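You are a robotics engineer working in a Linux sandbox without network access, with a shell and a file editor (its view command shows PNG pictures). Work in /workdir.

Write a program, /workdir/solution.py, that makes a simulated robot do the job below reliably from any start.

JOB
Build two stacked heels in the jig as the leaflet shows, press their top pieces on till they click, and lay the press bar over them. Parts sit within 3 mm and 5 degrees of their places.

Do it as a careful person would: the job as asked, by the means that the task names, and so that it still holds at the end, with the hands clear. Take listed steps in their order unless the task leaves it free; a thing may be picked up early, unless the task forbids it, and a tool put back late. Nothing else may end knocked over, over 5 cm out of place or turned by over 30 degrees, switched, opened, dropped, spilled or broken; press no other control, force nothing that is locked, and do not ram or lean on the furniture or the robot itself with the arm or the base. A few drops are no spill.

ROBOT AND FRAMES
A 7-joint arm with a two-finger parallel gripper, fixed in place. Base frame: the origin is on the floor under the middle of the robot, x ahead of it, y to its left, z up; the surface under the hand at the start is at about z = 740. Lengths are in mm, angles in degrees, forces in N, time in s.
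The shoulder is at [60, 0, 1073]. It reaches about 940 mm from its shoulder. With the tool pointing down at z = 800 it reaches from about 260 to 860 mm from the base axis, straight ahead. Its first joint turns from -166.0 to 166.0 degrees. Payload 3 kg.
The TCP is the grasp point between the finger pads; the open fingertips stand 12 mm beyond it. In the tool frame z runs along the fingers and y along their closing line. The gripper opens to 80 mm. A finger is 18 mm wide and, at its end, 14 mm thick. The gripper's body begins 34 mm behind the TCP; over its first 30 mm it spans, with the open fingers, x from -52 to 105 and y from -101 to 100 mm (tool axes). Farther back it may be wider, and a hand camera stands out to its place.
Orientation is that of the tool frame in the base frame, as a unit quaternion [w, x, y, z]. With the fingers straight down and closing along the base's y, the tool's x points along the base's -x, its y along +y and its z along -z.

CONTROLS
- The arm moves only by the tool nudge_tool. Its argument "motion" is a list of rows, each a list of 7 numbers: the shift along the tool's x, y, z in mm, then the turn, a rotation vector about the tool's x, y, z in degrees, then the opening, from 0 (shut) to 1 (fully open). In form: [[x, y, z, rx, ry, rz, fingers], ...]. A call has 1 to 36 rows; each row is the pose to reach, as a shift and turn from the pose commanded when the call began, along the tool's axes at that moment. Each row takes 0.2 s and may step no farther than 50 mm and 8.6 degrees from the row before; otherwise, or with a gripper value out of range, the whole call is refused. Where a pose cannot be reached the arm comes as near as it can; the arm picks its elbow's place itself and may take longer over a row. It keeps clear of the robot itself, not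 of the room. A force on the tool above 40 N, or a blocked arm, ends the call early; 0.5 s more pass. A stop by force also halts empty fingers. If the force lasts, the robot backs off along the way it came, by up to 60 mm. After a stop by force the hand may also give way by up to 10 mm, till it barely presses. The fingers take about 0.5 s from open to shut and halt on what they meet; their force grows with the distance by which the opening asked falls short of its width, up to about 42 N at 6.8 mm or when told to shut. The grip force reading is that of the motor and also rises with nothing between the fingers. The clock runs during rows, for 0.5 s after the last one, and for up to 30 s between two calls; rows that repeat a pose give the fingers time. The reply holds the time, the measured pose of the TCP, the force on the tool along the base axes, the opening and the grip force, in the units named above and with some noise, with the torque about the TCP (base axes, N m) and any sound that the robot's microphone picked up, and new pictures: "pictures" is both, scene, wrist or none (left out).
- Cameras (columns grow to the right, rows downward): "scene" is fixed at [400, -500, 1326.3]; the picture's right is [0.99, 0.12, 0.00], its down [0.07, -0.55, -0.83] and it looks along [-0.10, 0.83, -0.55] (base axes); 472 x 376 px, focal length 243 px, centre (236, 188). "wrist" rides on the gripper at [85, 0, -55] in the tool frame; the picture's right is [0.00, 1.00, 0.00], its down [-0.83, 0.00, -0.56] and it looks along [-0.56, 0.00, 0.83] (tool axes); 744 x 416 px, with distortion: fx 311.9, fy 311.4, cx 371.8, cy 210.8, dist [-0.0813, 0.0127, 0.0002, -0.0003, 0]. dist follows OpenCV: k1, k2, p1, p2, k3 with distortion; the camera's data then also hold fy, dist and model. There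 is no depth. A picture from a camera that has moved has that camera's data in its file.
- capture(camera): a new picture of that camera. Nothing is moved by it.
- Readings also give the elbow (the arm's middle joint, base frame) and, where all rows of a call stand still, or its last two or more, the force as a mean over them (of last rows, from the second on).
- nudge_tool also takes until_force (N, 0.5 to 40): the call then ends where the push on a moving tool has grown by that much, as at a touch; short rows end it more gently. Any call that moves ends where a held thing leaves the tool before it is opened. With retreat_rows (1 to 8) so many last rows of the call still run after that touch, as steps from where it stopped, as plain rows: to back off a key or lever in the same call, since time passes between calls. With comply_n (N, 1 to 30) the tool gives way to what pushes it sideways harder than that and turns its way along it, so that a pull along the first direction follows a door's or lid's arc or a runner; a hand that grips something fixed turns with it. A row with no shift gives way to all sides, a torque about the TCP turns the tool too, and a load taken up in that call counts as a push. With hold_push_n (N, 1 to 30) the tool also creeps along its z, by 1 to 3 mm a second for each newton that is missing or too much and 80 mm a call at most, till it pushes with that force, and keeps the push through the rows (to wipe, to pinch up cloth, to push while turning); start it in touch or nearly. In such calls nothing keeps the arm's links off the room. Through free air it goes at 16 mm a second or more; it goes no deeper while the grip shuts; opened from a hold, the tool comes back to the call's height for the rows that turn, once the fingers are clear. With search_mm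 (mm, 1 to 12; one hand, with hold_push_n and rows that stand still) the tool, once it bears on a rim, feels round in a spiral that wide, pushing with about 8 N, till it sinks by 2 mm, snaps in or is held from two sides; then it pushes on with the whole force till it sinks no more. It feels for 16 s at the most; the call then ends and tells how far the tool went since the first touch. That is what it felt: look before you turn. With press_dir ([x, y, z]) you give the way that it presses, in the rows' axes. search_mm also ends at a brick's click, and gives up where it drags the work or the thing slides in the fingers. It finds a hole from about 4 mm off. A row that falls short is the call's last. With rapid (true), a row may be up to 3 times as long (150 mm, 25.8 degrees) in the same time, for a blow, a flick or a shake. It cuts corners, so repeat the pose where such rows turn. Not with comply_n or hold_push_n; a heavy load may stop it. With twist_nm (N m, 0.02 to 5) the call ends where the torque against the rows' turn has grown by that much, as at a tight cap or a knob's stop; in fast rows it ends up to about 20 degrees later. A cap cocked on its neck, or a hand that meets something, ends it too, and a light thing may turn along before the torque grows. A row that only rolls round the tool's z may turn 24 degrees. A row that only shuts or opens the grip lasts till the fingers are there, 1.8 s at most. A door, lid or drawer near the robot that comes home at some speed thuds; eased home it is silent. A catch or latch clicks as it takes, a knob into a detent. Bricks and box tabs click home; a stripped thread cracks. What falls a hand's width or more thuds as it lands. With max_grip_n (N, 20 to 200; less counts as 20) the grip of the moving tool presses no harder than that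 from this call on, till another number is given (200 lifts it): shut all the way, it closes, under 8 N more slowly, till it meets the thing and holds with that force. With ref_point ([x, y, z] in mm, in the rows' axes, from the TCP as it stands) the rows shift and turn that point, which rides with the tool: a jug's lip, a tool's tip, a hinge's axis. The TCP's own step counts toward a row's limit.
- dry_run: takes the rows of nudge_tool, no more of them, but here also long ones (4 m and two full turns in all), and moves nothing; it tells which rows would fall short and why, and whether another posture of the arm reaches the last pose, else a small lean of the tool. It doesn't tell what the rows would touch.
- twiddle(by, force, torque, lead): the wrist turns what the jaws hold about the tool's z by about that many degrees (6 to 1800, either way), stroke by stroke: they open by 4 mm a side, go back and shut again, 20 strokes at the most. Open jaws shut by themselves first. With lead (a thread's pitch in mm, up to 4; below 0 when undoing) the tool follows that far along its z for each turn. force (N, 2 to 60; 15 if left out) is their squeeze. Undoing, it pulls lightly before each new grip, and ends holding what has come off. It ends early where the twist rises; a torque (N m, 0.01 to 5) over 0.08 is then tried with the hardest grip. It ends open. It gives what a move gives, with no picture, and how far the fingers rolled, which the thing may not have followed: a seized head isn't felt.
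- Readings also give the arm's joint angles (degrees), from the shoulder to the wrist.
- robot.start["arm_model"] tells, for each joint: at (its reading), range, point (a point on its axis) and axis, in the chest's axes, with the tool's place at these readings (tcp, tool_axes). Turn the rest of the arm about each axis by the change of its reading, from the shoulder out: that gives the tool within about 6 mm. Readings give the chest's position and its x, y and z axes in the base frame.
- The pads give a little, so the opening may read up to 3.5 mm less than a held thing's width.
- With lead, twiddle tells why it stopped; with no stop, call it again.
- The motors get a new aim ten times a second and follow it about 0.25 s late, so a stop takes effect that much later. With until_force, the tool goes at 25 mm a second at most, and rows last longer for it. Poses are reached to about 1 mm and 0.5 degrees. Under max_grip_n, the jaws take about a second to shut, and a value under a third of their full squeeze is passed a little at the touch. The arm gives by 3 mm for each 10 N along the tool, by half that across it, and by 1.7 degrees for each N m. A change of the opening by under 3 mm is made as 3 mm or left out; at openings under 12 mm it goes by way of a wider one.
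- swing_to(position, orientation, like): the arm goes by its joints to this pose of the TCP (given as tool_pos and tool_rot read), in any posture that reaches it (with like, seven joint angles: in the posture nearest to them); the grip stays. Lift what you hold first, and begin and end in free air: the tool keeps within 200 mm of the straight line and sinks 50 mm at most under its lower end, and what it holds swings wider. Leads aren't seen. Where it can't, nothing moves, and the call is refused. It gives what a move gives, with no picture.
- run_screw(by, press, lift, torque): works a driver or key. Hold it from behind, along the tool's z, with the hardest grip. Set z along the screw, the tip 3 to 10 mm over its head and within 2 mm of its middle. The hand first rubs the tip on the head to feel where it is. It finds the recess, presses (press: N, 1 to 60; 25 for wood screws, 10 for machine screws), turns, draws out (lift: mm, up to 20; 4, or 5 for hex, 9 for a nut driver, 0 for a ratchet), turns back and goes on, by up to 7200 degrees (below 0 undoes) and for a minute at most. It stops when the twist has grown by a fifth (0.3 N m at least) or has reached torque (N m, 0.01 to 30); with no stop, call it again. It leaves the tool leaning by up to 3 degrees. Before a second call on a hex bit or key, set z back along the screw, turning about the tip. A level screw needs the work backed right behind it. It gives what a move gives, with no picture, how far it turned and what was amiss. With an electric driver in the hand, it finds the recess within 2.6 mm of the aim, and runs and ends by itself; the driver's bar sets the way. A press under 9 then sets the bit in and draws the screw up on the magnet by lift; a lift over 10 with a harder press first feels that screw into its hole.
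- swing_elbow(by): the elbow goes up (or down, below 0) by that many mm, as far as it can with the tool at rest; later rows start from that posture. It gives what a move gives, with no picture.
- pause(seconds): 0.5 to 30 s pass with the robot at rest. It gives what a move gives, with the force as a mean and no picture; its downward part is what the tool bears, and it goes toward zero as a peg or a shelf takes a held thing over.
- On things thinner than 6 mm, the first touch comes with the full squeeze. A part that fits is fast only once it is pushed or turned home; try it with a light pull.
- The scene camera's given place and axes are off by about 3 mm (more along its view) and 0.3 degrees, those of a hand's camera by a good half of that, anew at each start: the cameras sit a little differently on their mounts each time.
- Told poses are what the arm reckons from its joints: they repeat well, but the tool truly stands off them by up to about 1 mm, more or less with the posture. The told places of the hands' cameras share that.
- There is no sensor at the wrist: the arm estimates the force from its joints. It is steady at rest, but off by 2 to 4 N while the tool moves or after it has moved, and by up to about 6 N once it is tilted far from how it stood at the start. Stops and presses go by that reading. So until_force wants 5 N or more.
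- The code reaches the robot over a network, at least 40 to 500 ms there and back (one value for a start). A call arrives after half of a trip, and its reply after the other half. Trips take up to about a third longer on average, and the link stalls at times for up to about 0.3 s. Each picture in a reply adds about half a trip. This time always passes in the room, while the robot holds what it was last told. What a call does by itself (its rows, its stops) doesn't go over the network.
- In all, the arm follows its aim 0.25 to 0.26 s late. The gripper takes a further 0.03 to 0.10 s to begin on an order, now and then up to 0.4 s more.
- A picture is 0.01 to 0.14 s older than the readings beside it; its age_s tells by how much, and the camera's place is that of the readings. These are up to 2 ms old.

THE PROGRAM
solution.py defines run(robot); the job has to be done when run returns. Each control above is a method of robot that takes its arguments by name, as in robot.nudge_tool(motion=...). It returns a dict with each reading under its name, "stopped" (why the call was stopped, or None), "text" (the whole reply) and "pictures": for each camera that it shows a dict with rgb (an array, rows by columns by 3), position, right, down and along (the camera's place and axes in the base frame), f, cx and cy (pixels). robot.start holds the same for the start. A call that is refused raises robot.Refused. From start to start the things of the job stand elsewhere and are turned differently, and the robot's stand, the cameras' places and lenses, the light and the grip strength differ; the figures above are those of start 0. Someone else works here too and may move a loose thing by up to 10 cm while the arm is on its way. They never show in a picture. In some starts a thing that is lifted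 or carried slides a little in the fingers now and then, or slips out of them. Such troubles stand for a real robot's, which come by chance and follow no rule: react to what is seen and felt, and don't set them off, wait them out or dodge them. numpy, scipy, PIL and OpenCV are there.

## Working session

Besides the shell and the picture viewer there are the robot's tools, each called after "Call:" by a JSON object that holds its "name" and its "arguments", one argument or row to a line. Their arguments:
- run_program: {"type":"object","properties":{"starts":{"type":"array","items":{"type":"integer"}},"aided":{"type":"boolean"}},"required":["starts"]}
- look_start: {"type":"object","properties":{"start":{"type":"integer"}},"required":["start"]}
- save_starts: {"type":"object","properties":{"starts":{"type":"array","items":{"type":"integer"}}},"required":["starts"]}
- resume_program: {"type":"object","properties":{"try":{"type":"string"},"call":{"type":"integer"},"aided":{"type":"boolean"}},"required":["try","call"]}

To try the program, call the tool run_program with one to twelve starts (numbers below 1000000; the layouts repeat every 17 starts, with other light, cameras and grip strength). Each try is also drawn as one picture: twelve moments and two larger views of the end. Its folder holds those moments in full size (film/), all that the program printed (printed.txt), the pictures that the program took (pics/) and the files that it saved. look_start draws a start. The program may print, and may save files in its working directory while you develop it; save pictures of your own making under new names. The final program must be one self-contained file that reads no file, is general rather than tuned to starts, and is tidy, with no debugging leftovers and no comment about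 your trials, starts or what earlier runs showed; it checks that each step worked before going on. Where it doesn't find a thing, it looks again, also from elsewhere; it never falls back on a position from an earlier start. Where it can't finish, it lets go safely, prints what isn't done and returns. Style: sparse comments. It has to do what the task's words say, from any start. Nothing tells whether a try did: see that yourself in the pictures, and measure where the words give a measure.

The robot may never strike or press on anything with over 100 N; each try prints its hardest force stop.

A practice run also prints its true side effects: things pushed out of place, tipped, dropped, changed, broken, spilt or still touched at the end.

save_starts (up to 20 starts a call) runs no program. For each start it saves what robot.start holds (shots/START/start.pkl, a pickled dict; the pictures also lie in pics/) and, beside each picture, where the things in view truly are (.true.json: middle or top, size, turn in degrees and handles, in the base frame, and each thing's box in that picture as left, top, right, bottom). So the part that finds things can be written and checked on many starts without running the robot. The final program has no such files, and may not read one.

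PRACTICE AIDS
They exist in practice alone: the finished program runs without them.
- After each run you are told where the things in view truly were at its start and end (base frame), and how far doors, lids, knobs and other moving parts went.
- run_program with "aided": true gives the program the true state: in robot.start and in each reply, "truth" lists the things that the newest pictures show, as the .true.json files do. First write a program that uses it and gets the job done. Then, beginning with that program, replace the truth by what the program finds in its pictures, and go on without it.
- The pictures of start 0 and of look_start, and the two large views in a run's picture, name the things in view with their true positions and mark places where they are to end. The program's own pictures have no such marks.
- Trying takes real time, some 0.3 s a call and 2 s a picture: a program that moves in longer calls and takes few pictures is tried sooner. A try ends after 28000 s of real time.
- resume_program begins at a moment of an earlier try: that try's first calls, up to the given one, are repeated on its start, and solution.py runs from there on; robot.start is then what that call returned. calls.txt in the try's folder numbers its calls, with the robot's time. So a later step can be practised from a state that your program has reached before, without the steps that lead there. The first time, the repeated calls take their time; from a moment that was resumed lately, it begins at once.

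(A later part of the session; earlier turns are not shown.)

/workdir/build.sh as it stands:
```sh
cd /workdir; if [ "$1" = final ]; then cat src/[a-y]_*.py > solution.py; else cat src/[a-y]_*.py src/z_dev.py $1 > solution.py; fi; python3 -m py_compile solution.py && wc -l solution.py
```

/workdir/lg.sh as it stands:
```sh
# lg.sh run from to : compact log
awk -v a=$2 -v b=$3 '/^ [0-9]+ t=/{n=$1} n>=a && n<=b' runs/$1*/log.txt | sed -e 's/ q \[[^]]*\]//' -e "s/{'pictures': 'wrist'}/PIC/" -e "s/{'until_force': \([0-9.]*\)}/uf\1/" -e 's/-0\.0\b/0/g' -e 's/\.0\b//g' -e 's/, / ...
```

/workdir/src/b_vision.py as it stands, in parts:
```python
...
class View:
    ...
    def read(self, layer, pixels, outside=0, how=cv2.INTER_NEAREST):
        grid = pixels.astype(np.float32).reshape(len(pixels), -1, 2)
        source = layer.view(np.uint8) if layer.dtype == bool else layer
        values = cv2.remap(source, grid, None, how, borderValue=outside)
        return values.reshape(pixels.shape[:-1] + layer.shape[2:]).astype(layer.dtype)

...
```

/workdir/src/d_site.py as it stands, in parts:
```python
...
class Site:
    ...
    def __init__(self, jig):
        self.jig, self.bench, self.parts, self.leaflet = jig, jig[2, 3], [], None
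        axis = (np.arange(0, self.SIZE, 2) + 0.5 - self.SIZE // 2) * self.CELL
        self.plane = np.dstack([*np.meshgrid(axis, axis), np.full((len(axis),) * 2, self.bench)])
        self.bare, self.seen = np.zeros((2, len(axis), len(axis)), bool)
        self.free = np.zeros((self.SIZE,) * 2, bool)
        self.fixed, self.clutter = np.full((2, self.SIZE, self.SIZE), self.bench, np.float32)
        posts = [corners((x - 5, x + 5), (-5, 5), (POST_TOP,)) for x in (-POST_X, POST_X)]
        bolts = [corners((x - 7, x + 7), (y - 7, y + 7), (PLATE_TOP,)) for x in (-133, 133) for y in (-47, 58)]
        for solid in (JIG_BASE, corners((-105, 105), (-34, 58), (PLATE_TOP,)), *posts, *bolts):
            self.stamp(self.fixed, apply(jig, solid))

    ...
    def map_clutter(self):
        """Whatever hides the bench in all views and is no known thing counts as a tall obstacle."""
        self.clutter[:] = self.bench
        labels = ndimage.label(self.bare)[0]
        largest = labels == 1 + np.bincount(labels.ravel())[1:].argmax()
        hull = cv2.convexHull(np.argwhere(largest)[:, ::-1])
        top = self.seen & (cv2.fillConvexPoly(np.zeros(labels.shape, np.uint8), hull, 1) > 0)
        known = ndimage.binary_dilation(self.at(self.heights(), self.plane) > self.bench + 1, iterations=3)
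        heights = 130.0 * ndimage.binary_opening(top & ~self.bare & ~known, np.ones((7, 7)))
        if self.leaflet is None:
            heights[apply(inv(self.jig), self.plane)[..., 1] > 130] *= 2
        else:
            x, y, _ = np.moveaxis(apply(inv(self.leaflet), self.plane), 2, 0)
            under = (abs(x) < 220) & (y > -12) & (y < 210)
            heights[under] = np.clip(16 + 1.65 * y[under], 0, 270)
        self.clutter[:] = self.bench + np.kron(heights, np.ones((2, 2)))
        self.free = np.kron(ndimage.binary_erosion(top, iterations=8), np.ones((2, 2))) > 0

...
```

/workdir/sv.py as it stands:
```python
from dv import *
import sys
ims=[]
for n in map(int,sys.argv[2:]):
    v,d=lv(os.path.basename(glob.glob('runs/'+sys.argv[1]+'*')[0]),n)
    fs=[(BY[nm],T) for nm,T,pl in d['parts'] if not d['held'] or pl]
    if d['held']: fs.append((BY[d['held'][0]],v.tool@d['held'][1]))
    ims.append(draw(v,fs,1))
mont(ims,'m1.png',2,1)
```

```bash
cd /workdir && python3 - <<'E'
import re
p='src/d_site.py'; s=open(p).read()
s=s.replace("self.bare, self.seen = np.zeros((2, len(axis), len(axis)), bool)","self.bare, self.seen, self.known = np.zeros((3, len(axis), len(axis)), bool)")
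s=s.replace("        known = ndimage.binary_dilation(","        self.known |= ndimage.binary_dilation(").replace("~self.bare & ~known","~self.bare & ~self.known")
open(p,'w').write(s)
E
sh build.sh; sh lg.sh 015_start0 55 100; python3 sv.py 015_start0 62
```

```text
1225 solution.py
 55 11x[283.4 -10.8 10.2 0.2 -0.6 36.6 0.8] -> [717.9 265.8 853.7] F [-0.1 1.6 1] g 59.8 
 56 1x[0 0 0 0 0 0 0.8] PIC -> [717.6 266 852.9] F [0.2 2.2 -0.2] g 59.8 
APPROACH = ('heel seat' ([716.56 275.87 741.13 98.11 0. ]) ('cost' 0 'w' 5 ([-9. 0. 38.]) 0 'lean' 0)) (3.4s)
 57 3x[-0.9 -0.4 0 0 0.3 0.4 0.2] -> [718.3 267.5 853.3] F [-1.8 1.5 0.3] g 16.9 
 58 13x[0.4 0.6 60.2 -0.1 -0.1 -0.1 0.2] uf10 -> [717.9 267.2 793.3] F [1.6 -0.7 0] g 16.9 
 59 7x[0.2 0.1 14.2 -0.1 -0.1 -0.1 0.2] uf8 -> [717 266.7 778.8] F [-0.7 0.2 0.5] g 16.9 
 60 4x[0 0 0 0 0 0 0] -> [716.9 266.8 779.2] F [-0.1 1.4 -1.6] g 5 
 61 2x[0 0.1 -20 0 0 0 0] -> [717 266.8 798.7] F [-0.2 3.5 -0.8] g 5.2 
 62 1x[0 0 0 0 0 0 0] PIC -> [717.1 266.8 798.7] F [-0.3 3.4 -0.6] g 4 
 fit check_hold heel seat chg [-0.36 -0.1 0.12 0.1 -0.12 1.07] sup 0.23 seen 0.65
PRINT trouble: the heel seat has shifted in the fingers
 63 4x[0 0 0 0 0 0 0] -> [717.2 266.8 798.7] F [-0.2 3.4 -0.6] g 4 
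PARKING_PLACE = [715.72 275.84 741.14 98.27 0. ] (0.1s)
 64 3x[0 0.2 -0.1 0.2 0 0 0] -> [717.2 266.8 798.7] F [-0.2 3.5 -0.6] g 4 
 65 3x[0 0.1 13.9 0.2 0 0 0] uf8 -> [717.2 267.2 798.7] F [0.1 4.4 0.6] g 4 row 3: TOUCH
 66 4x[0 0 0 0 0 0 0.2] -> [717.2 267.1 798.7] F [0.2 4 -0.1] g 14 
 67 2x[0.1 -0.2 -45 0 0 0 0.2] -> [717 266.5 842.6] F [-0.3 2.3 0.2] g 14 
 68 15x[76.2 45.1 -107.3 -13 14.8 81 1] -> [683.3 184.7 950.4] F [-0.2 3.5 -0.2] g 80 
 69 1x[0 0 0 0 0 0 1] PIC -> [683.3 184.3 950.3] F [0 3.7 0.3] g 80 
 70 5x[70.1 66.6 23.1 2.3 0.2 -6.2 1] -> [593.4 227 950.4] F [0.7 0.4 0.3] g 80 
 71 1x[0 0 0 0 0 0 1] PIC -> [593.4 227.2 950.4] F [0.4 0.6 -0.3] g 80 
 72 5x[-72.2 75.3 -23.3 1.9 0 -6.3 1] -> [633.8 326.6 949.7] F [-1.3 0.4 0.7] g 80 
 73 1x[0 0 0 0 0 0 1] PIC -> [633.7 326.6 949.6] F [-1.1 -0.1 0.5] g 80 
 fit search_around heel seat chg [-0.14 -0.33 -0.14 -0.52 0.58 -0.2 ] sup 0.86 seen 1.00
SEARCH = True (8.7s)
 74 13x[-66.3 -97.1 70.7 10.2 -16.2 -65 0.8] -> [718 262.4 862.5] F [-0.9 3.6 0.3] g 60 
 75 1x[0 0 0 0 0 0 0.8] PIC -> [717.9 262.4 862] F [-0.8 3.1 0.3] g 60 
APPROACH = ('heel seat' ([716.94 271.21 741.14 94.93 0. ]) ('cost' 0 'w' 5 ([-9. 0. 38.]) 0 'lean' 0)) (3.7s)
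 76 3x[0.1 0.2 0 0 0.2 0.3 0.2] -> [717.1 262.4 862.2] F [1.3 1.9 0.1] g 16.8 
 77 14x[0.4 -0.6 69.1 0 0.2 -0.1 0.2] uf10 -> [718.1 261.8 793.1] F [-0.2 0.7 2.7] g 16.8 
 78 7x[-0.5 0.3 14 0.1 0.1 0.3 0.2] uf8 -> [717.3 262 778.8] F [0.9 1.2 -0.9] g 16.8 
 79 4x[0 0 0 0 0 0 0] -> [717.3 262 778.9] F [0.6 1.3 -0.9] g 5 
 80 2x[0.1 0 -20 0 0 0 0] -> [717.9 262.2 798.8] F [-0.1 2.4 -0.5] g 5 
 81 1x[0 0 0 0 0 0 0] PIC -> [718 262.3 798.9] F [0.1 2.4 -0.4] g 5 
 truth heel seat 58 [207.05 5.75 51.86] yaw 140.1 tilt 0 [760 826]
 fit check_hold heel seat chg [-0.32 0.4 0.06 0.03 -0.17 -0.05] sup 0.91 seen 0.64
 82 24x[-126.1 119 -10.9 -1.2 0.2 139.7 0] -> [709.3 294 833.4] F [-1.3 0.7 1.1] g 0 row 5: the held thing left the tool
PRINT SLIP heel seat [194. 25. 92.]
PRINT trouble: the arm was stopped on its way
 83 4x[0 0 0 0 0 0 0] -> [709.4 294 833.4] F [-1.2 1.7 1.2] g 0 
 84 4x[0 0 0 0 0 0 0.2] -> [709.4 294 833.4] F [-1.2 1.7 1.1] g 14 
 85 2x[0 0 -20 0 0 0 0.2] -> [709.2 293.7 853.3] F [-0.1 1.3 -0.6] g 14 
 86 11x[87.9 4.8 -96.6 -7.9 16.7 49.9 1] -> [673.9 213.3 950.2] F [0 3.1 -0.7] g 80 
 87 1x[0 0 0 0 0 0 1] PIC -> [674.1 213.4 950.4] F [-1.4 3.4 -0.3] g 80 
 88 5x[70.3 64.6 23.4 2.1 -0.2 -6.4 1] -> [582.5 250.2 949.9] F [-1.1 1.8 -1.4] g 80 
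 89 1x[0 0 0 0 0 0 1] PIC -> [582.8 249.8 949.6] F [-0.6 2.6 -1.1] g 80 
 90 5x[-72.7 74.6 -23.7 2 0.2 -6.1 1] -> [619.4 351.1 949.5] F [1.4 0.6 -0.9] g 80 
 91 1x[0 0 0 0 0 0 1] PIC -> [619.2 350.8 949.5] F [1.3 0.4 -1.2] g 80 
 fit search_around heel seat chg [-0.58 0.01 0.72 -0.75 0.86 -0.29] sup 0.94 seen 1.00
SEARCH = True (8.3s)
 92 9x[-44.4 -122.3 72.4 5.1 -17.4 -32.6 0.8] -> [701.3 257.7 867.6] F [-0.9 1.2 -0.9] g 60 
 93 1x[0 0 0 0 0 0 0.8] PIC -> [701.8 257.4 867.8] F [-0.5 1.1 -1.4] g 60 
 94 7x[-17.4 -5 10.5 -0.2 -0.3 39.7 0.8] -> [713.1 271.7 856.6] F [-1 0 -0.2] g 60 
 95 swing_elbow {'by': 100} -> [713.2 271.6 856.7] F [-0.9 0.1 -0.2] g 60 out of reach approached as far as the arm can: row 1
 96 1x[0 0 0 0 0 0 0.8] PIC -> [713.2 271.6 856.7] F [-0.8 0.1 -0.2] g 60 
APPROACH = ('heel seat' ([707.59 264.65 741.13 44.96 0. ]) ('cost' 102 'w' 5 ([ 9. 0. 39.]) -20 'lean' 0)) (7.1s)
 97 3x[-0.4 -0.9 0 -0.1 -0.2 0.6 0.2] -> [713.8 271 857.1] F [-0.2 0.7 -0.5] g 17.2 
 98 13x[0.1 -0.5 63 0.4 0.2 -0.4 0.2] uf10 -> [714.2 270.7 794.3] F [-1.8 2.2 0.6] g 17.2 
 99 7x[0.1 0.4 14.2 -0.1 0 0.1 0.2] uf8 -> [713.7 270.7 779.5] F [1.6 0.8 0.5] g 17.2 
 100 4x[0 0 0 0 0 0 0] -> [714.4 270.9 780.1] F [-0.1 1.2 2.5] g 4.9 
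```

View /workdir/m1.png

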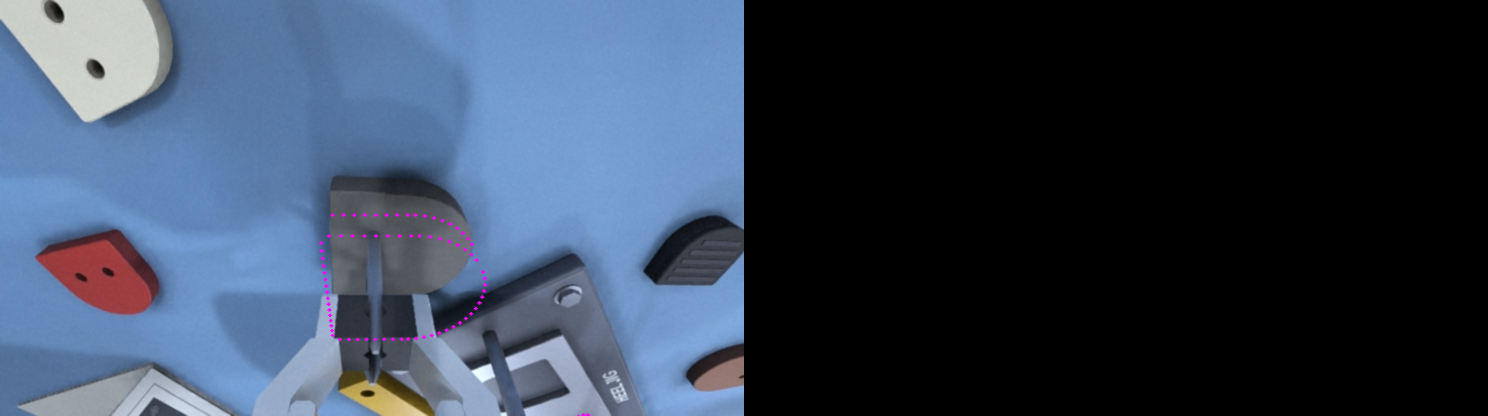

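Call:
{"name": "run_program", "arguments": {
  "starts": [0,1,5,8,9,10],
  "aided": true
}}

```text
start 0: the program ran to its end; ended at 780 s after 429 calls; force stops 0; side effects: none; picture: runs/016_start0/film.png
truly, at the start (base frame, mm): heel seat middle [352.0, 509.0, 773.0], turned -132.0 degrees; heel lift middle [134.0, 492.0, 744.0], turned -42.0 degrees; heel lift middle [403.0, 721.0, 744.0], turned -55.0 degrees; heel lift middle [407.0, 576.0, 744.0], turned 34.0 degrees; heel lift middle [155.0, 633.0, 744.0], turned -61.0 degrees; heel lift middle [258.0, 558.0, 744.0], turned -90.0 degrees; heel seat middle [705.0, 274.0, 773.0], turned 99.0 degrees; heel lift middle [421.0, 366.0, 744.0], turned -64.0 degrees; heel lift middle [855.0, 70.0, 744.0], turned 0.0 degrees; heel lift middle [850.0, 319.0, 744.0], turned 22.0 degrees; heel lift middle [817.0, 201.0, 744.0], turned 118.0 degrees; heel lift middle [627.0, 87.0, 744.0], turned -19.0 degrees; press bar middle [613.0, 481.0, 748.0], turned -44.0 degrees; top piece middle [226.0, 446.0, 745.0], turned -127.0 degrees; top piece middle [549.0, 258.0, 745.0], turned -175.0 degrees
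truly, at the end (base frame, mm): heel seat middle [523.0, 464.0, 785.0], turned -45.0 degrees; heel lift middle [521.0, 463.0, 770.0], turned -45.0 degrees; heel lift middle [521.0, 462.0, 779.0], turned -45.0 degrees; heel lift middle [520.0, 460.0, 788.0], turned -45.0 degrees; heel lift middle [517.0, 459.0, 797.0], turned -45.0 degrees; heel lift middle [517.0, 458.0, 806.0], turned -45.0 degrees; heel seat middle [605.0, 381.0, 785.0], turned -45.0 degrees; heel lift middle [604.0, 380.0, 770.0], turned -46.0 degrees; heel lift middle [603.0, 378.0, 779.0], turned -45.0 degrees; heel lift middle [601.0, 377.0, 788.0], turned -45.0 degrees; heel lift middle [600.0, 376.0, 797.0], turned -45.0 degrees; heel lift middle [599.0, 375.0, 806.0], turned -45.0 degrees; press bar middle [613.0, 481.0, 748.0], turned -44.0 degrees; top piece middle [515.0, 456.0, 817.0], turned -45.0 degrees; top piece middle [598.0, 374.0, 817.0], turned -45.0 degrees; leaflet middle [810.0, 635.0, 873.0], turned -55.0 degrees
[352] !hand cannot get at the press bar [359] !hand cannot get at the press bar [366] !hand cannot get at the press bar [373] !hand cannot get at the press bar [380] !hand cannot get at the press bar [387] !hand cannot get at the press bar [394] !hand cannot get at the press bar [401] !hand cannot get at the press bar [408] !hand cannot get at the press bar [415] !hand cannot get at the press bar [422] !hand cannot get at the press bar [429] !hand cannot get at the press bar [429] the hand cannot get at the press bar clicks 2 cpu 32s

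start 1: the program ran to its end; ended at 805 s after 387 calls; force stops 0; side effects: none; picture: runs/016_start1/film.png
truly, at the start (base frame, mm): heel seat middle [385.0, 713.0, 773.0], turned -28.0 degrees; heel lift middle [458.0, 572.0, 744.0], turned 126.0 degrees; heel lift middle [687.0, 618.0, 744.0], turned 59.0 degrees; heel lift middle [482.0, 296.0, 744.0], turned -59.0 degrees; heel lift middle [441.0, 453.0, 744.0], turned 16.0 degrees; heel lift middle [666.0, 493.0, 744.0], turned -78.0 degrees; heel seat middle [742.0, 63.0, 773.0], turned 32.0 degrees; heel lift middle [666.0, -74.0, 744.0], turned 139.0 degrees; heel lift middle [370.0, 53.0, 744.0], turned 162.0 degrees; heel lift middle [636.0, -284.0, 744.0], turned -32.0 degrees; heel lift middle [521.0, -7.0, 744.0], turned 96.0 degrees; heel lift middle [360.0, 174.0, 744.0], turned 86.0 degrees; press bar middle [720.0, 263.0, 748.0], turned -87.0 degrees; top piece middle [592.0, 483.0, 745.0], turned -28.0 degrees; top piece middle [520.0, -188.0, 745.0], turned 173.0 degrees
truly, at the end (base frame, mm): heel seat middle [597.0, 309.0, 785.0], turned -91.0 degrees; heel lift middle [596.0, 308.0, 770.0], turned -92.0 degrees; heel lift middle [594.0, 309.0, 779.0], turned -90.0 degrees; heel lift middle [592.0, 309.0, 788.0], turned -91.0 degrees; heel lift middle [591.0, 309.0, 797.0], turned -91.0 degrees; heel lift middle [588.0, 308.0, 806.0], turned -90.0 degrees; heel seat middle [597.0, 192.0, 785.0], turned -89.0 degrees; heel lift middle [596.0, 191.0, 770.0], turned -89.0 degrees; heel lift middle [594.0, 191.0, 779.0], turned -89.0 degrees; heel lift middle [591.0, 191.0, 788.0], turned -89.0 degrees; heel lift middle [590.0, 192.0, 797.0], turned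 -89.0 degrees; heel lift middle [588.0, 192.0, 806.0], turned -89.0 degrees; press bar middle [585.0, 251.0, 830.0], turned -90.0 degrees; top piece middle [587.0, 309.0, 817.0], turned -89.0 degrees; top piece middle [587.0, 192.0, 817.0], turned -90.0 degrees; leaflet middle [932.0, 211.0, 873.0], turned -93.0 degrees
[62] slide heel [-12,-3,-4,0,-3,-3] [64] slide heel [-12,-6,-3,-1,-1,0] [64] !heel seat has slid too far in the fingers [229] SLIP red lift [224. 141.  34.] [229] !arm was stopped on its way [340] slide top  [4,-1,3,0,-3,1] [342] slide top  [-3,1,-2,0,2,-1] clicks 2 cpu 26s

start 5: the program ran to its end; ended at 940 s after 470 calls; force stops 0; side effects: none; picture: runs/016_start5/film.png
truly, at the start (base frame, mm): heel seat middle [348.0, 623.0, 773.0], turned -126.0 degrees; heel lift middle [370.0, 780.0, 744.0], turned 127.0 degrees; heel lift middle [167.0, 457.0, 744.0], turned -115.0 degrees; heel lift middle [665.0, 478.0, 744.0], turned -167.0 degrees; heel lift middle [43.0, 641.0, 744.0], turned -119.0 degrees; heel lift middle [250.0, 316.0, 744.0], turned 75.0 degrees; heel seat middle [355.0, 350.0, 773.0], turned -136.0 degrees; heel lift middle [862.0, 13.0, 744.0], turned -57.0 degrees; heel lift middle [788.0, 202.0, 744.0], turned -15.0 degrees; heel lift middle [499.0, 101.0, 744.0], turned 106.0 degrees; heel lift middle [431.0, 191.0, 744.0], turned -76.0 degrees; heel lift middle [870.0, 173.0, 744.0], turned 49.0 degrees; press bar middle [563.0, 470.0, 748.0], turned -45.0 degrees; top piece middle [523.0, 650.0, 745.0], turned -129.0 degrees; top piece middle [768.0, 407.0, 745.0], turned 139.0 degrees
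truly, at the end (base frame, mm): heel seat middle [487.0, 428.0, 785.0], turned -45.0 degrees; heel lift middle [487.0, 428.0, 770.0], turned -45.0 degrees; heel lift middle [485.0, 427.0, 779.0], turned -45.0 degrees; heel lift middle [484.0, 425.0, 788.0], turned -46.0 degrees; heel lift middle [483.0, 424.0, 797.0], turned -46.0 degrees; heel lift middle [481.0, 423.0, 806.0], turned -45.0 degrees; heel seat middle [570.0, 346.0, 785.0], turned -44.0 degrees; heel lift middle [569.0, 345.0, 770.0], turned -43.0 degrees; heel lift middle [567.0, 343.0, 779.0], turned -44.0 degrees; heel lift middle [566.0, 342.0, 788.0], turned -44.0 degrees; heel lift middle [565.0, 340.0, 797.0], turned -44.0 degrees; heel lift middle [563.0, 340.0, 806.0], turned -44.0 degrees; press bar middle [563.0, 470.0, 748.0], turned -45.0 degrees; top piece middle [480.0, 421.0, 817.0], turned -45.0 degrees; top piece middle [563.0, 338.0, 817.0], turned -45.0 degrees; leaflet middle [831.0, 570.0, 873.0], turned -37.0 degrees
[63] slide heel [-1,0,0,0,2,-1] [343] slide top  [-2,1,0,0,1,-8] [368] !press bar is not where it was [377] !press bar is not where it was [386] !press bar is not where it was [395] !press bar is not where it was [404] !press bar is not where it was [413] !press bar is not where it was [422] !press bar is not where it was [431] !press bar is not where it was [440] !press bar is not where it was [450] !press bar is not where it was [460] !press bar is not where it was [470] !press bar is not where it was [470] the press bar is not where it was clicks 2 cpu 38s

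start 8: the program ran to its end; ended at 1403 s after 721 calls; force stops 0; side effects: none; picture: runs/016_start8/film.png
truly, at the start (base frame, mm): heel seat middle [523.0, 384.0, 773.0], turned -107.0 degrees; heel lift middle [644.0, 152.0, 744.0], turned -179.0 degrees; heel lift middle [489.0, 243.0, 744.0], turned -85.0 degrees; heel lift middle [423.0, 90.0, 744.0], turned -148.0 degrees; heel lift middle [700.0, 270.0, 744.0], turned -96.0 degrees; heel lift middle [784.0, -62.0, 744.0], turned -72.0 degrees; heel seat middle [760.0, -323.0, 773.0], turned -137.0 degrees; heel lift middle [586.0, -328.0, 744.0], turned 102.0 degrees; heel lift middle [418.0, -585.0, 744.0], turned -95.0 degrees; heel lift middle [652.0, -469.0, 744.0], turned -164.0 degrees; heel lift middle [509.0, -561.0, 744.0], turned -154.0 degrees; heel lift middle [768.0, -510.0, 744.0], turned -23.0 degrees; press bar middle [684.0, -170.0, 748.0], turned -90.0 degrees; top piece middle [611.0, 62.0, 745.0], turned -81.0 degrees; top piece middle [574.0, -473.0, 745.0], turned -168.0 degrees
truly, at the end (base frame, mm): heel seat middle [598.0, -92.0, 785.0], turned -91.0 degrees; heel lift middle [596.0, -91.0, 770.0], turned -90.0 degrees; heel lift middle [595.0, -91.0, 779.0], turned -90.0 degrees; heel lift middle [593.0, -91.0, 788.0], turned -91.0 degrees; heel lift middle [590.0, -92.0, 797.0], turned -91.0 degrees; heel lift middle [589.0, -92.0, 806.0], turned -91.0 degrees; heel seat middle [597.0, -208.0, 785.0], turned -90.0 degrees; heel lift middle [596.0, -208.0, 770.0], turned -91.0 degrees; heel lift middle [594.0, -208.0, 779.0], turned -90.0 degrees; heel lift middle [593.0, -208.0, 788.0], turned -90.0 degrees; heel lift middle [590.0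, -208.0, 797.0], turned -91.0 degrees; heel lift middle [588.0, -207.0, 806.0], turned -92.0 degrees; press bar middle [503.0, -163.0, 748.0], turned -89.0 degrees; top piece middle [587.0, -92.0, 817.0], turned -90.0 degrees; top piece middle [587.0, -208.0, 817.0], turned -89.0 degrees; leaflet middle [943.0, -141.0, 873.0], turned -95.0 degrees
[295] SLIP green lift [292.  41.  39.] [295] !arm was stopped on its way [364] slide top  [4,0,-3,0,-4,0] [366] blocked top  [368] slide top  [-3,1,3,0,4,-2] [392] !press bar is not where it was [411] blocked pres [415] blocked pres [419] blocked pres [423] blocked pres [425] slide pres [0,0,-3,0,0,0] [434] !press bar is not seen in its place [441] stray [20,0,96,0,9] [466] blocked pres [471] blocked pres [475] blocked pres [479] blocked pres [483] blocked pres [487] blocked pres [488] !press bar does not go in [512] blocked pres [514] slide pres [0,0,-3,0,0,0] [516] blocked pres [520] blocked pres [524] blocked pres [531] blocked pres [537] blocked pres [538] !press bar does not go in [562] blocked pres [566] blocked pres [570] blocked pres [574] blocked pres [578] blocked pres [582] blocked pres [583] !press bar does not go in [604] slide pres [0,0,-2,0,0,0] [608] blocked pres [612] blocked pres [618] blocked pres [622] blocked pres [626] blocked pres [630] blocked pres [631] !press bar does not go in [652] slide pres [0,0,-2,0,0,0] [656] blocked pres [660] blocked pres [664] blocked pres [669] blocked pres [680] !press bar is not seen in its place [687] stray [20,-1,95,0,9] [710 clicks 2 cpu 48s

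start 9: the program ran to its end; ended at 888 s after 421 calls; force stops 0; side effects: none; picture: runs/016_start9/film.png
truly, at the start (base frame, mm): heel seat middle [296.0, 752.0, 773.0], turned 14.0 degrees; heel lift middle [477.0, 668.0, 744.0], turned -72.0 degrees; heel lift middle [230.0, 601.0, 744.0], turned -39.0 degrees; heel lift middle [314.0, 392.0, 744.0], turned 57.0 degrees; heel lift middle [383.0, 450.0, 744.0], turned 129.0 degrees; heel seat middle [414.0, 340.0, 773.0], turned 153.0 degrees; heel lift middle [788.0, 349.0, 744.0], turned 17.0 degrees; heel lift middle [899.0, -35.0, 744.0], turned 85.0 degrees; heel lift middle [852.0, 164.0, 744.0], turned 80.0 degrees; heel lift middle [860.0, 275.0, 744.0], turned 113.0 degrees; heel lift middle [620.0, 137.0, 744.0], turned 173.0 degrees; press bar middle [643.0, 507.0, 748.0], turned -46.0 degrees; top piece middle [800.0, 54.0, 745.0], turned 46.0 degrees
truly, at the end (base frame, mm): heel seat middle [523.0, 464.0, 785.0], turned -45.0 degrees; heel lift middle [522.0, 463.0, 770.0], turned -46.0 degrees; heel lift middle [520.0, 462.0, 779.0], turned -46.0 degrees; heel lift middle [519.0, 461.0, 788.0], turned -45.0 degrees; heel lift middle [518.0, 459.0, 797.0], turned -45.0 degrees; heel lift middle [517.0, 458.0, 806.0], turned -45.0 degrees; heel seat middle [605.0, 381.0, 785.0], turned -45.0 degrees; heel lift middle [604.0, 380.0, 770.0], turned -45.0 degrees; heel lift middle [603.0, 379.0, 779.0], turned -44.0 degrees; heel lift middle [601.0, 378.0, 788.0], turned -45.0 degrees; heel lift middle [601.0, 376.0, 797.0], turned -44.0 degrees; heel lift middle [599.0, 375.0, 806.0], turned -44.0 degrees; press bar middle [555.0, 413.0, 830.0], turned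 -45.0 degrees; top piece middle [515.0, 456.0, 817.0], turned -45.0 degrees; top piece middle [598.0, 374.0, 817.0], turned -45.0 degrees; leaflet middle [768.0, 667.0, 873.0], turned -48.0 degrees
[391] slide top  [5,1,-3,0,-5,1] [393] blocked top  [395] slide top  [-5,0,3,0,4,-1] clicks 2 cpu 25s

start 10: the program ran to its end; ended at 891 s after 481 calls; force stops 0; side effects: none; picture: runs/016_start10/film.png
truly, at the start (base frame, mm): heel seat middle [149.0, 774.0, 773.0], turned -100.0 degrees; heel lift middle [441.0, 681.0, 744.0], turned -125.0 degrees; heel lift middle [296.0, 529.0, 744.0], turned 26.0 degrees; heel lift middle [372.0, 291.0, 744.0], turned -71.0 degrees; heel lift middle [220.0, 466.0, 744.0], turned 132.0 degrees; heel lift middle [641.0, 404.0, 744.0], turned -76.0 degrees; heel seat middle [891.0, 111.0, 773.0], turned 17.0 degrees; heel lift middle [683.0, 306.0, 744.0], turned 71.0 degrees; heel lift middle [755.0, 173.0, 744.0], turned 159.0 degrees; heel lift middle [800.0, 31.0, 744.0], turned 81.0 degrees; heel lift middle [451.0, 217.0, 744.0], turned 58.0 degrees; heel lift middle [560.0, 106.0, 744.0], turned -112.0 degrees; press bar middle [610.0, 541.0, 748.0], turned -43.0 degrees; top piece middle [322.0, 721.0, 745.0], turned 64.0 degrees; top piece middle [684.0, 136.0, 745.0], turned 29.0 degrees
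truly, at the end (base frame, mm): heel seat middle [451.0, 463.0, 785.0], turned -45.0 degrees; heel lift middle [450.0, 462.0, 770.0], turned -45.0 degrees; heel lift middle [449.0, 461.0, 779.0], turned -45.0 degrees; heel lift middle [448.0, 460.0, 788.0], turned -45.0 degrees; heel lift middle [447.0, 459.0, 797.0], turned -45.0 degrees; heel lift middle [445.0, 457.0, 806.0], turned -45.0 degrees; heel seat middle [534.0, 381.0, 785.0], turned -44.0 degrees; heel lift middle [534.0, 380.0, 770.0], turned -45.0 degrees; heel lift middle [533.0, 379.0, 779.0], turned -44.0 degrees; heel lift middle [531.0, 378.0, 788.0], turned -44.0 degrees; heel lift middle [530.0, 376.0, 797.0], turned -44.0 degrees; heel lift middle [528.0, 374.0, 806.0], turned -44.0 degrees; press bar middle [485.0, 414.0, 830.0], turned -45.0 degrees; top piece middle [444.0, 456.0, 817.0], turned -44.0 degrees; top piece middle [527.0, 374.0, 817.0], turned -44.0 degrees; leaflet middle [788.0, 606.0, 873.0], turned -57.0 degrees
[91] SLIP brown lift [-98.  59. 108.] [91] !arm was stopped on its way [173] SLIP tan lift [-158. -117.   59.] [173] !arm was stopped on its way [191] SLIP tan lift [-80. -46. 105.] [191] !arm was stopped on its way [279] slide red  [4,0,-4,0,2,-1] [433] slide top  [4,1,-3,0,-4,1] [435] blocked top  [437] slide top  [-3,0,3,0,4,0] [439] blocked top  [441] slide top  [1,0,-3,-1,2,-1] clicks 2 cpu 31s
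```

```bash
cd /workdir && sh lg.sh 016_start8 388 442 | cut -c1-190; python3 sv.py 016_start5 368; cp m1.png m2.png; python3 sv.py 016_start8 392 401 407 409
```

```text
 388 8x[-0.1 0 7.5 0 0 0 0.2] uf5 -> [731.5 -140.7 765.4] F [0 -1.2 -1.8] g 25.5 
 389 4x[0 0 0 0 0 0 0.4] -> [731 -140.8 764.9] F [0.4 -1.5 0.6] g 35.7 
 390 2x[0.7 0 -45 0 0 0 0.4] -> [730.3 -140.7 809.2] F [-0.7 -0.8 -0.6] g 35.7 
 391 5x[36.1 0.1 -115.3 -0.1 -0.6 -0.5 0.8] -> [740.3 -106.2 925.6] F [0.9 -0.9 -0.4] g 59.8 
 392 1x[0 0 0 0 0 0 0.8] PIC -> [740.4 -106.5 925.3] F [1 -0.9 -0.7] g 59.8 
 fit approach press bar chg [ 0.01 0.07 -0. -0. -0.04 -0.3 ] sup 1.00 seen 1.00
PRINT trouble: the press bar is not where it was
 393 2x[0 0 -20 0 0 0 0.8] -> [740.3 -106.8 944.9] F [-0.8 -0.2 -1.9] g 59.8 
 394 16x[-141.4 -39.5 -4.8 13 14.7 -82.7 1] -> [666.6 -233.7 949.9] F [0.5 0.1 -1.3] g 79.8 
 395 1x[0 0 0 0 0 0 1] PIC -> [666.8 -233.5 950] F [0.6 0.2 -1.2] g 79.8 
 396 5x[70.7 67.1 22.9 2.1 0.1 -6.5 1] -> [621.2 -144.4 950.9] F [0.1 -2 -0.6] g 79.8 
 397 1x[0 0 0 0 0 0 1] PIC -> [621.4 -144.5 950.8] F [0.1 -1.9 -0.7] g 79.8 
 398 5x[-72.2 77.7 -22.4 2.2 0.2 -6.5 1] -> [714.3 -88 949.6] F [1.4 -2 -0.4] g 79.8 
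 399 1x[0 0 0 0 0 0 1] PIC -> [714 -87.5 949.2] F [1.4 -1.8 -0.3] g 79.8 
 fit search_around press bar chg [ 0.15 0.18 -0.75 -0.09 -0.03 -0.01] sup 1.00 seen 0.88
SEARCH = True (9.3s)
 400 18x[-34.1 -16.3 12.8 -15.7 -13.7 96.4 0.8] -> [740 -107.6 926.4] F [0.3 -0.9 -0.2] g 59.8 
 401 1x[0 0 0 0 0 0 0.8] PIC -> [740 -107.1 926.6] F [0.2 -0.9 -0.6] g 59.8 
APPROACH = ('press bar' ([ 726.11 -158.64 740.86 -104.94 0. ]) ('cost' 0 'w' 26 ([ 0. 0. 14.]) 0 'lean' 0)) (5.3s)
 402 4x[-53.4 -0.4 -0.1 0.1 -0.1 0.2 0.5] -> [725.8 -159 927] F [-0.2 -0.6 -0.7] g 37.8 
 403 32x[0.2 0 158.1 0.1 -0.1 0 0.5] uf10 -> [726.3 -158.9 768.4] F [-1.1 -1.8 -0.5] g 37.8 
 404 7x[0.2 -0.3 13.5 0.2 0 0 0.5] uf8 -> [726.3 -158.2 755.3] F [0.1 -0.9 -0.5] g 37.8 
 405 4x[0 0 0 0 0 0 0.2] -> [726.2 -158.1 755.2] F [-0.6 -0.8 -0.1] g 25.9 
 406 3x[0 0.1 -20 0 0 0 0.2] -> [725.7 -158.1 775.4] F [0.6 0.1 -3.9] g 25.9 
 407 1x[0 0 0 0 0 0 0.2] PIC -> [725.8 -158.3 775.1] F [0.5 -0.1 -4] g 25.9 
 truth press bar 280 [ 19.5 136.64 27.14] yaw -14.9 tilt 0 [760 777]
 fit check_hold press bar chg [-0. 0.21 -0.11 -0.05 -0.04 0.02] sup 1.00 seen 0.20
 408 9x[-28.5 -138.6 -104.5 -0.4 0.2 -14.9 0.2] -> [585.2 -150.1 880.3] F [-0.2 -1.7 -4.8] g 25.9 
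 409 1x[0 0 0 0 0 0 0.2] PIC -> [585.4 -150.1 880.1] F [-0.1 -1.7 -4.8] g 25.9 
 truth press bar 280 [ 11.67 -0.37 133.14] yaw 0.1 tilt 0 [865 882]
 fit check_hold press bar chg [ 0. -0.27 -0.14 0.06 -0.15 0.07] sup 0.93 seen 0.20
 410 4x[0.2 0 11.5 0.3 0.2 0.1 0.2] uf8 -> [585.4 -150.1 867.6] F [0 -1 -4.6] g 25.9 
 411 11x[-0.1 0.1 10 0 0 0 0.2] uf8 -> [585.9 -149.9 866.1] F [0.2 -0.6 -3.3] g 25.9 row 7: TOUCH
PRINT blocked pres
 412 3x[0 -0.1 -12 0 0 0 0.2] -> [585.5 -149.9 878.2] F [-0.4 0.4 -5] g 25.9 
 413 1x[0 0 0 0 0 0 0.2] PIC -> [585.4 -149.9 877.9] F [-0.4 0.5 -4.9] g 25.9 
 truth press bar 280 [ 11.67 -0.37 130.14] yaw 0.1 tilt 0 [863 880]
 fit check_hold press bar chg [-0. 0.22 0.11 -0.05 -0.04 0.04] sup 1.00 seen 0.20
 414 4x[-3.1 -0.1 9.4 -0.4 -0.1 0 0.2] uf8 -> [585.3 -152.6 868.4] F [0.5 0.4 -3.2] g 25.9 
 415 11x[0 -0.1 11 0 0 0 0.2] uf8 -> [585.3 -153 866.2] F [0.3 -0.2 -3.1] g 25.9 row 7: TOUCH
PRINT blocked pres
 416 3x[0 0.1 -12 0 0 0 0.2] -> [585.1 -152.7 877.8] F [0.5 0.4 -3.3] g 25.9 
 417 1x[0 0 0 0 0 0 0.2] PIC -> [585.1 -152.7 877.7] F [0.5 0.3 -3.5] g 25.9 
 truth press bar 280 [ 14.67 -0.37 130.14] yaw 0.1 tilt 0 [863 880]
 fit check_hold press bar chg [ 0. -0.36 -0. 0.08 0.03 0.01] sup 0.93 seen 0.20
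 418 4x[5.8 0.4 9.3 0.4 0.1 0.1 0.2] uf8 -> [585.5 -147 868.5] F [0.8 -0.1 -2] g 25.9 
 419 12x[-0.1 0.1 11.1 0 0 0 0.2] uf8 -> [586 -147.2 866.1] F [0.5 -0.2 -2] g 25.9 row 9: TOUCH
PRINT blocked pres
 420 3x[0.1 -0.1 -12 0 0 0 0.2] -> [585.8 -146.9 877.8] F [0.9 -1.2 -4.2] g 25.9 
 421 1x[0 0 0 0 0 0 0.2] PIC -> [585.7 -147 877.6] F [0.9 -1 -4.2] g 25.9 
 truth press bar 280 [ 8.67 0.63 130.14] yaw 0.1 tilt 0 [863 880]
 fit check_hold press bar chg [ 0. 0.29 0.07 -0.07 -0.17 -0.14] sup 0.93 seen 0.20
 422 4x[-3 -0.4 9.2 -0.3 -0.1 0 0.2] uf8 -> [585.2 -150.3 869.4] F [0.2 -0.1 -1.3] g 25.9 
 423 13x[0 -0.1 12 0 0 0 0.2] uf8 -> [585 -150.3 869.1] F [-0.2 -0.5 -2.4] g 25.9 row 5: TOUCH
PRINT blocked pres
 424 3x[0 0.1 -12 0 0 0 0.2] -> [584.7 -150.1 880.9] F [0.3 -1 -4.9] g 25.9 
 425 1x[0 0 0 0 0 0 0.2] PIC -> [584.7 -150.2 880.9] F [0.3 -1.1 -5.1] g 25.9 
 truth press bar 280 [ 11.67 -0.37 130.14] yaw 0.1 tilt 0 [863 880]
 fit check_hold press bar chg [ 0.05 0.5 -0.77 -0.12 -1.46 0.37] sup 0.61 seen 0.20
 fit check_hold press bar chg [-0. 0.07 -2.98 -0.02 0.03 0.04] sup 0.97 seen 0.23
 fit check_hold press bar chg [ 0. -0. -0.12 0. 0.09 -0. ] sup 0.97 seen 0.23
 fit check_hold press bar chg [-0. 0.08 -0.57 -0.02 0.1 0.04] sup 0.97 seen 0.23
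 fit check_hold press bar chg [ 0. 0. -0.03 -0. 0.02 -0. ] sup 0.97 seen 0.23
 fit check_hold press bar chg [ 0. 0.09 1.84 -0.02 0.17 0.04] sup 0.97 seen 0.23
 fit check_hold press bar chg [ 0. -0. 0.06 0. -0.04 -0. ] sup 0.97 seen 0.23
PRINT slide pres [0 0 -3 0 0 0]
 426 4x[-5.7 0.5 9.4 0.2 0.2 0 0.2] uf8 -> [585.7 -155.9 871.1] F [-0.2 -1 -3.5] g 25.9 
 427 11x[-0.1 0 10.6 0 0 0 0.2] uf8 -> [585.6 -156.8 863] F [1 -4.3 1.2] g 25.9 
 428 7x[0 -0.1 20.5 0 0 0 0.2] uf12 -> [585.2 -156.4 851.7] F [-0.5 -4 -2.6] g 25.9 row 6: TOUCH
 429 15x[-0.1 0 14.2 0 0 0 0.2] uf6 -> [585.4 -156.4 851.7] F [0.8 -2.4 -3.5] g 25.9 row 4: TOUCH
 430 15x[-0.1 0 14.2 0 0 0 0.2] uf16 -> [585.2 -156.4 851.7] F [0.1 -1.8 -2.5] g 25.9 row 9: TOUCH
 431 4x[0 0 0 0 0 0 0.4] -> [585.4 -156.4 851.8] F [0.8 -1.2 -0.9] g 35 
 432 3x[0.2 0 -40.1 0 0 0 0.4] -> [585.8 -156.1 891.8] F [0.3 -0.4 -0.8] g 35 
 433 3x[-15 0 0 0 0 0 1] -> [585.1 -170.6 891.4] F [-0.3 -0.7 -0.3] g 80.1 
 434 1x[0 0 0 0 0 0 1] PIC -> [585.1 -170.6 891.5] F [-0.5 -0.6 -0.3] g 80.1 
 truth press bar 280 [ 18.67 -0.36 103.14] yaw 0.1 tilt 9 [815 873]
 fit insert press bar chg [-0.02 -1.25 0.21 0.14 0.45 -1.05] sup 0.43 seen 0.67
PRINT trouble: the press bar is not seen in its place
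 435 2x[0.1 0 -20 0 0 0 1] -> [585.4 -171.4 911.8] F [-0.8 -0.5 -1.8] g 80.1 
 436 13x[-45.9 -45.4 -38.5 10.6 15.5 -65.6 1] -> [540.2 -217 950.1] F [0.9 0.1 -0.2] g 80.1 
 437 1x[0 0 0 0 0 0 1] PIC -> [540.2 -216.8 950] F [0.9 0 -0.1] g 80.1 
 438 5x[71.7 66.1 22.8 2.5 0.4 -7.9 1] -> [497.6 -125.9 949.7] F [0.7 -0.1 -0.9] g 80.1 
 439 1x[0 0 0 0 0 0 1] PIC -> [497.7 -126.2 949.7] F [0.6 0.1 -0.9] g 80.1 
 440 5x[-71.8 78.7 -23.8 2.7 -0.3 -7.6 1] -> [592.7 -70.9 950.1] F [-0.4 -0.3 -0.8] g 80.1 
 441 1x[0 0 0 0 0 0 1] PIC -> [592.4 -70.9 949.9] F [-0.4 0 -0.7] g 80.1 
PRINT stray [20 0 96 0 9]
SEARCH = None (9.5s)
 442 17x[21.1 -34.2 -56.6 -6.3 -21.2 82.6 0.8] -> [585.5 -104.6 1010.8] F [1.3 0.6 -1.5] g 59.8 
```

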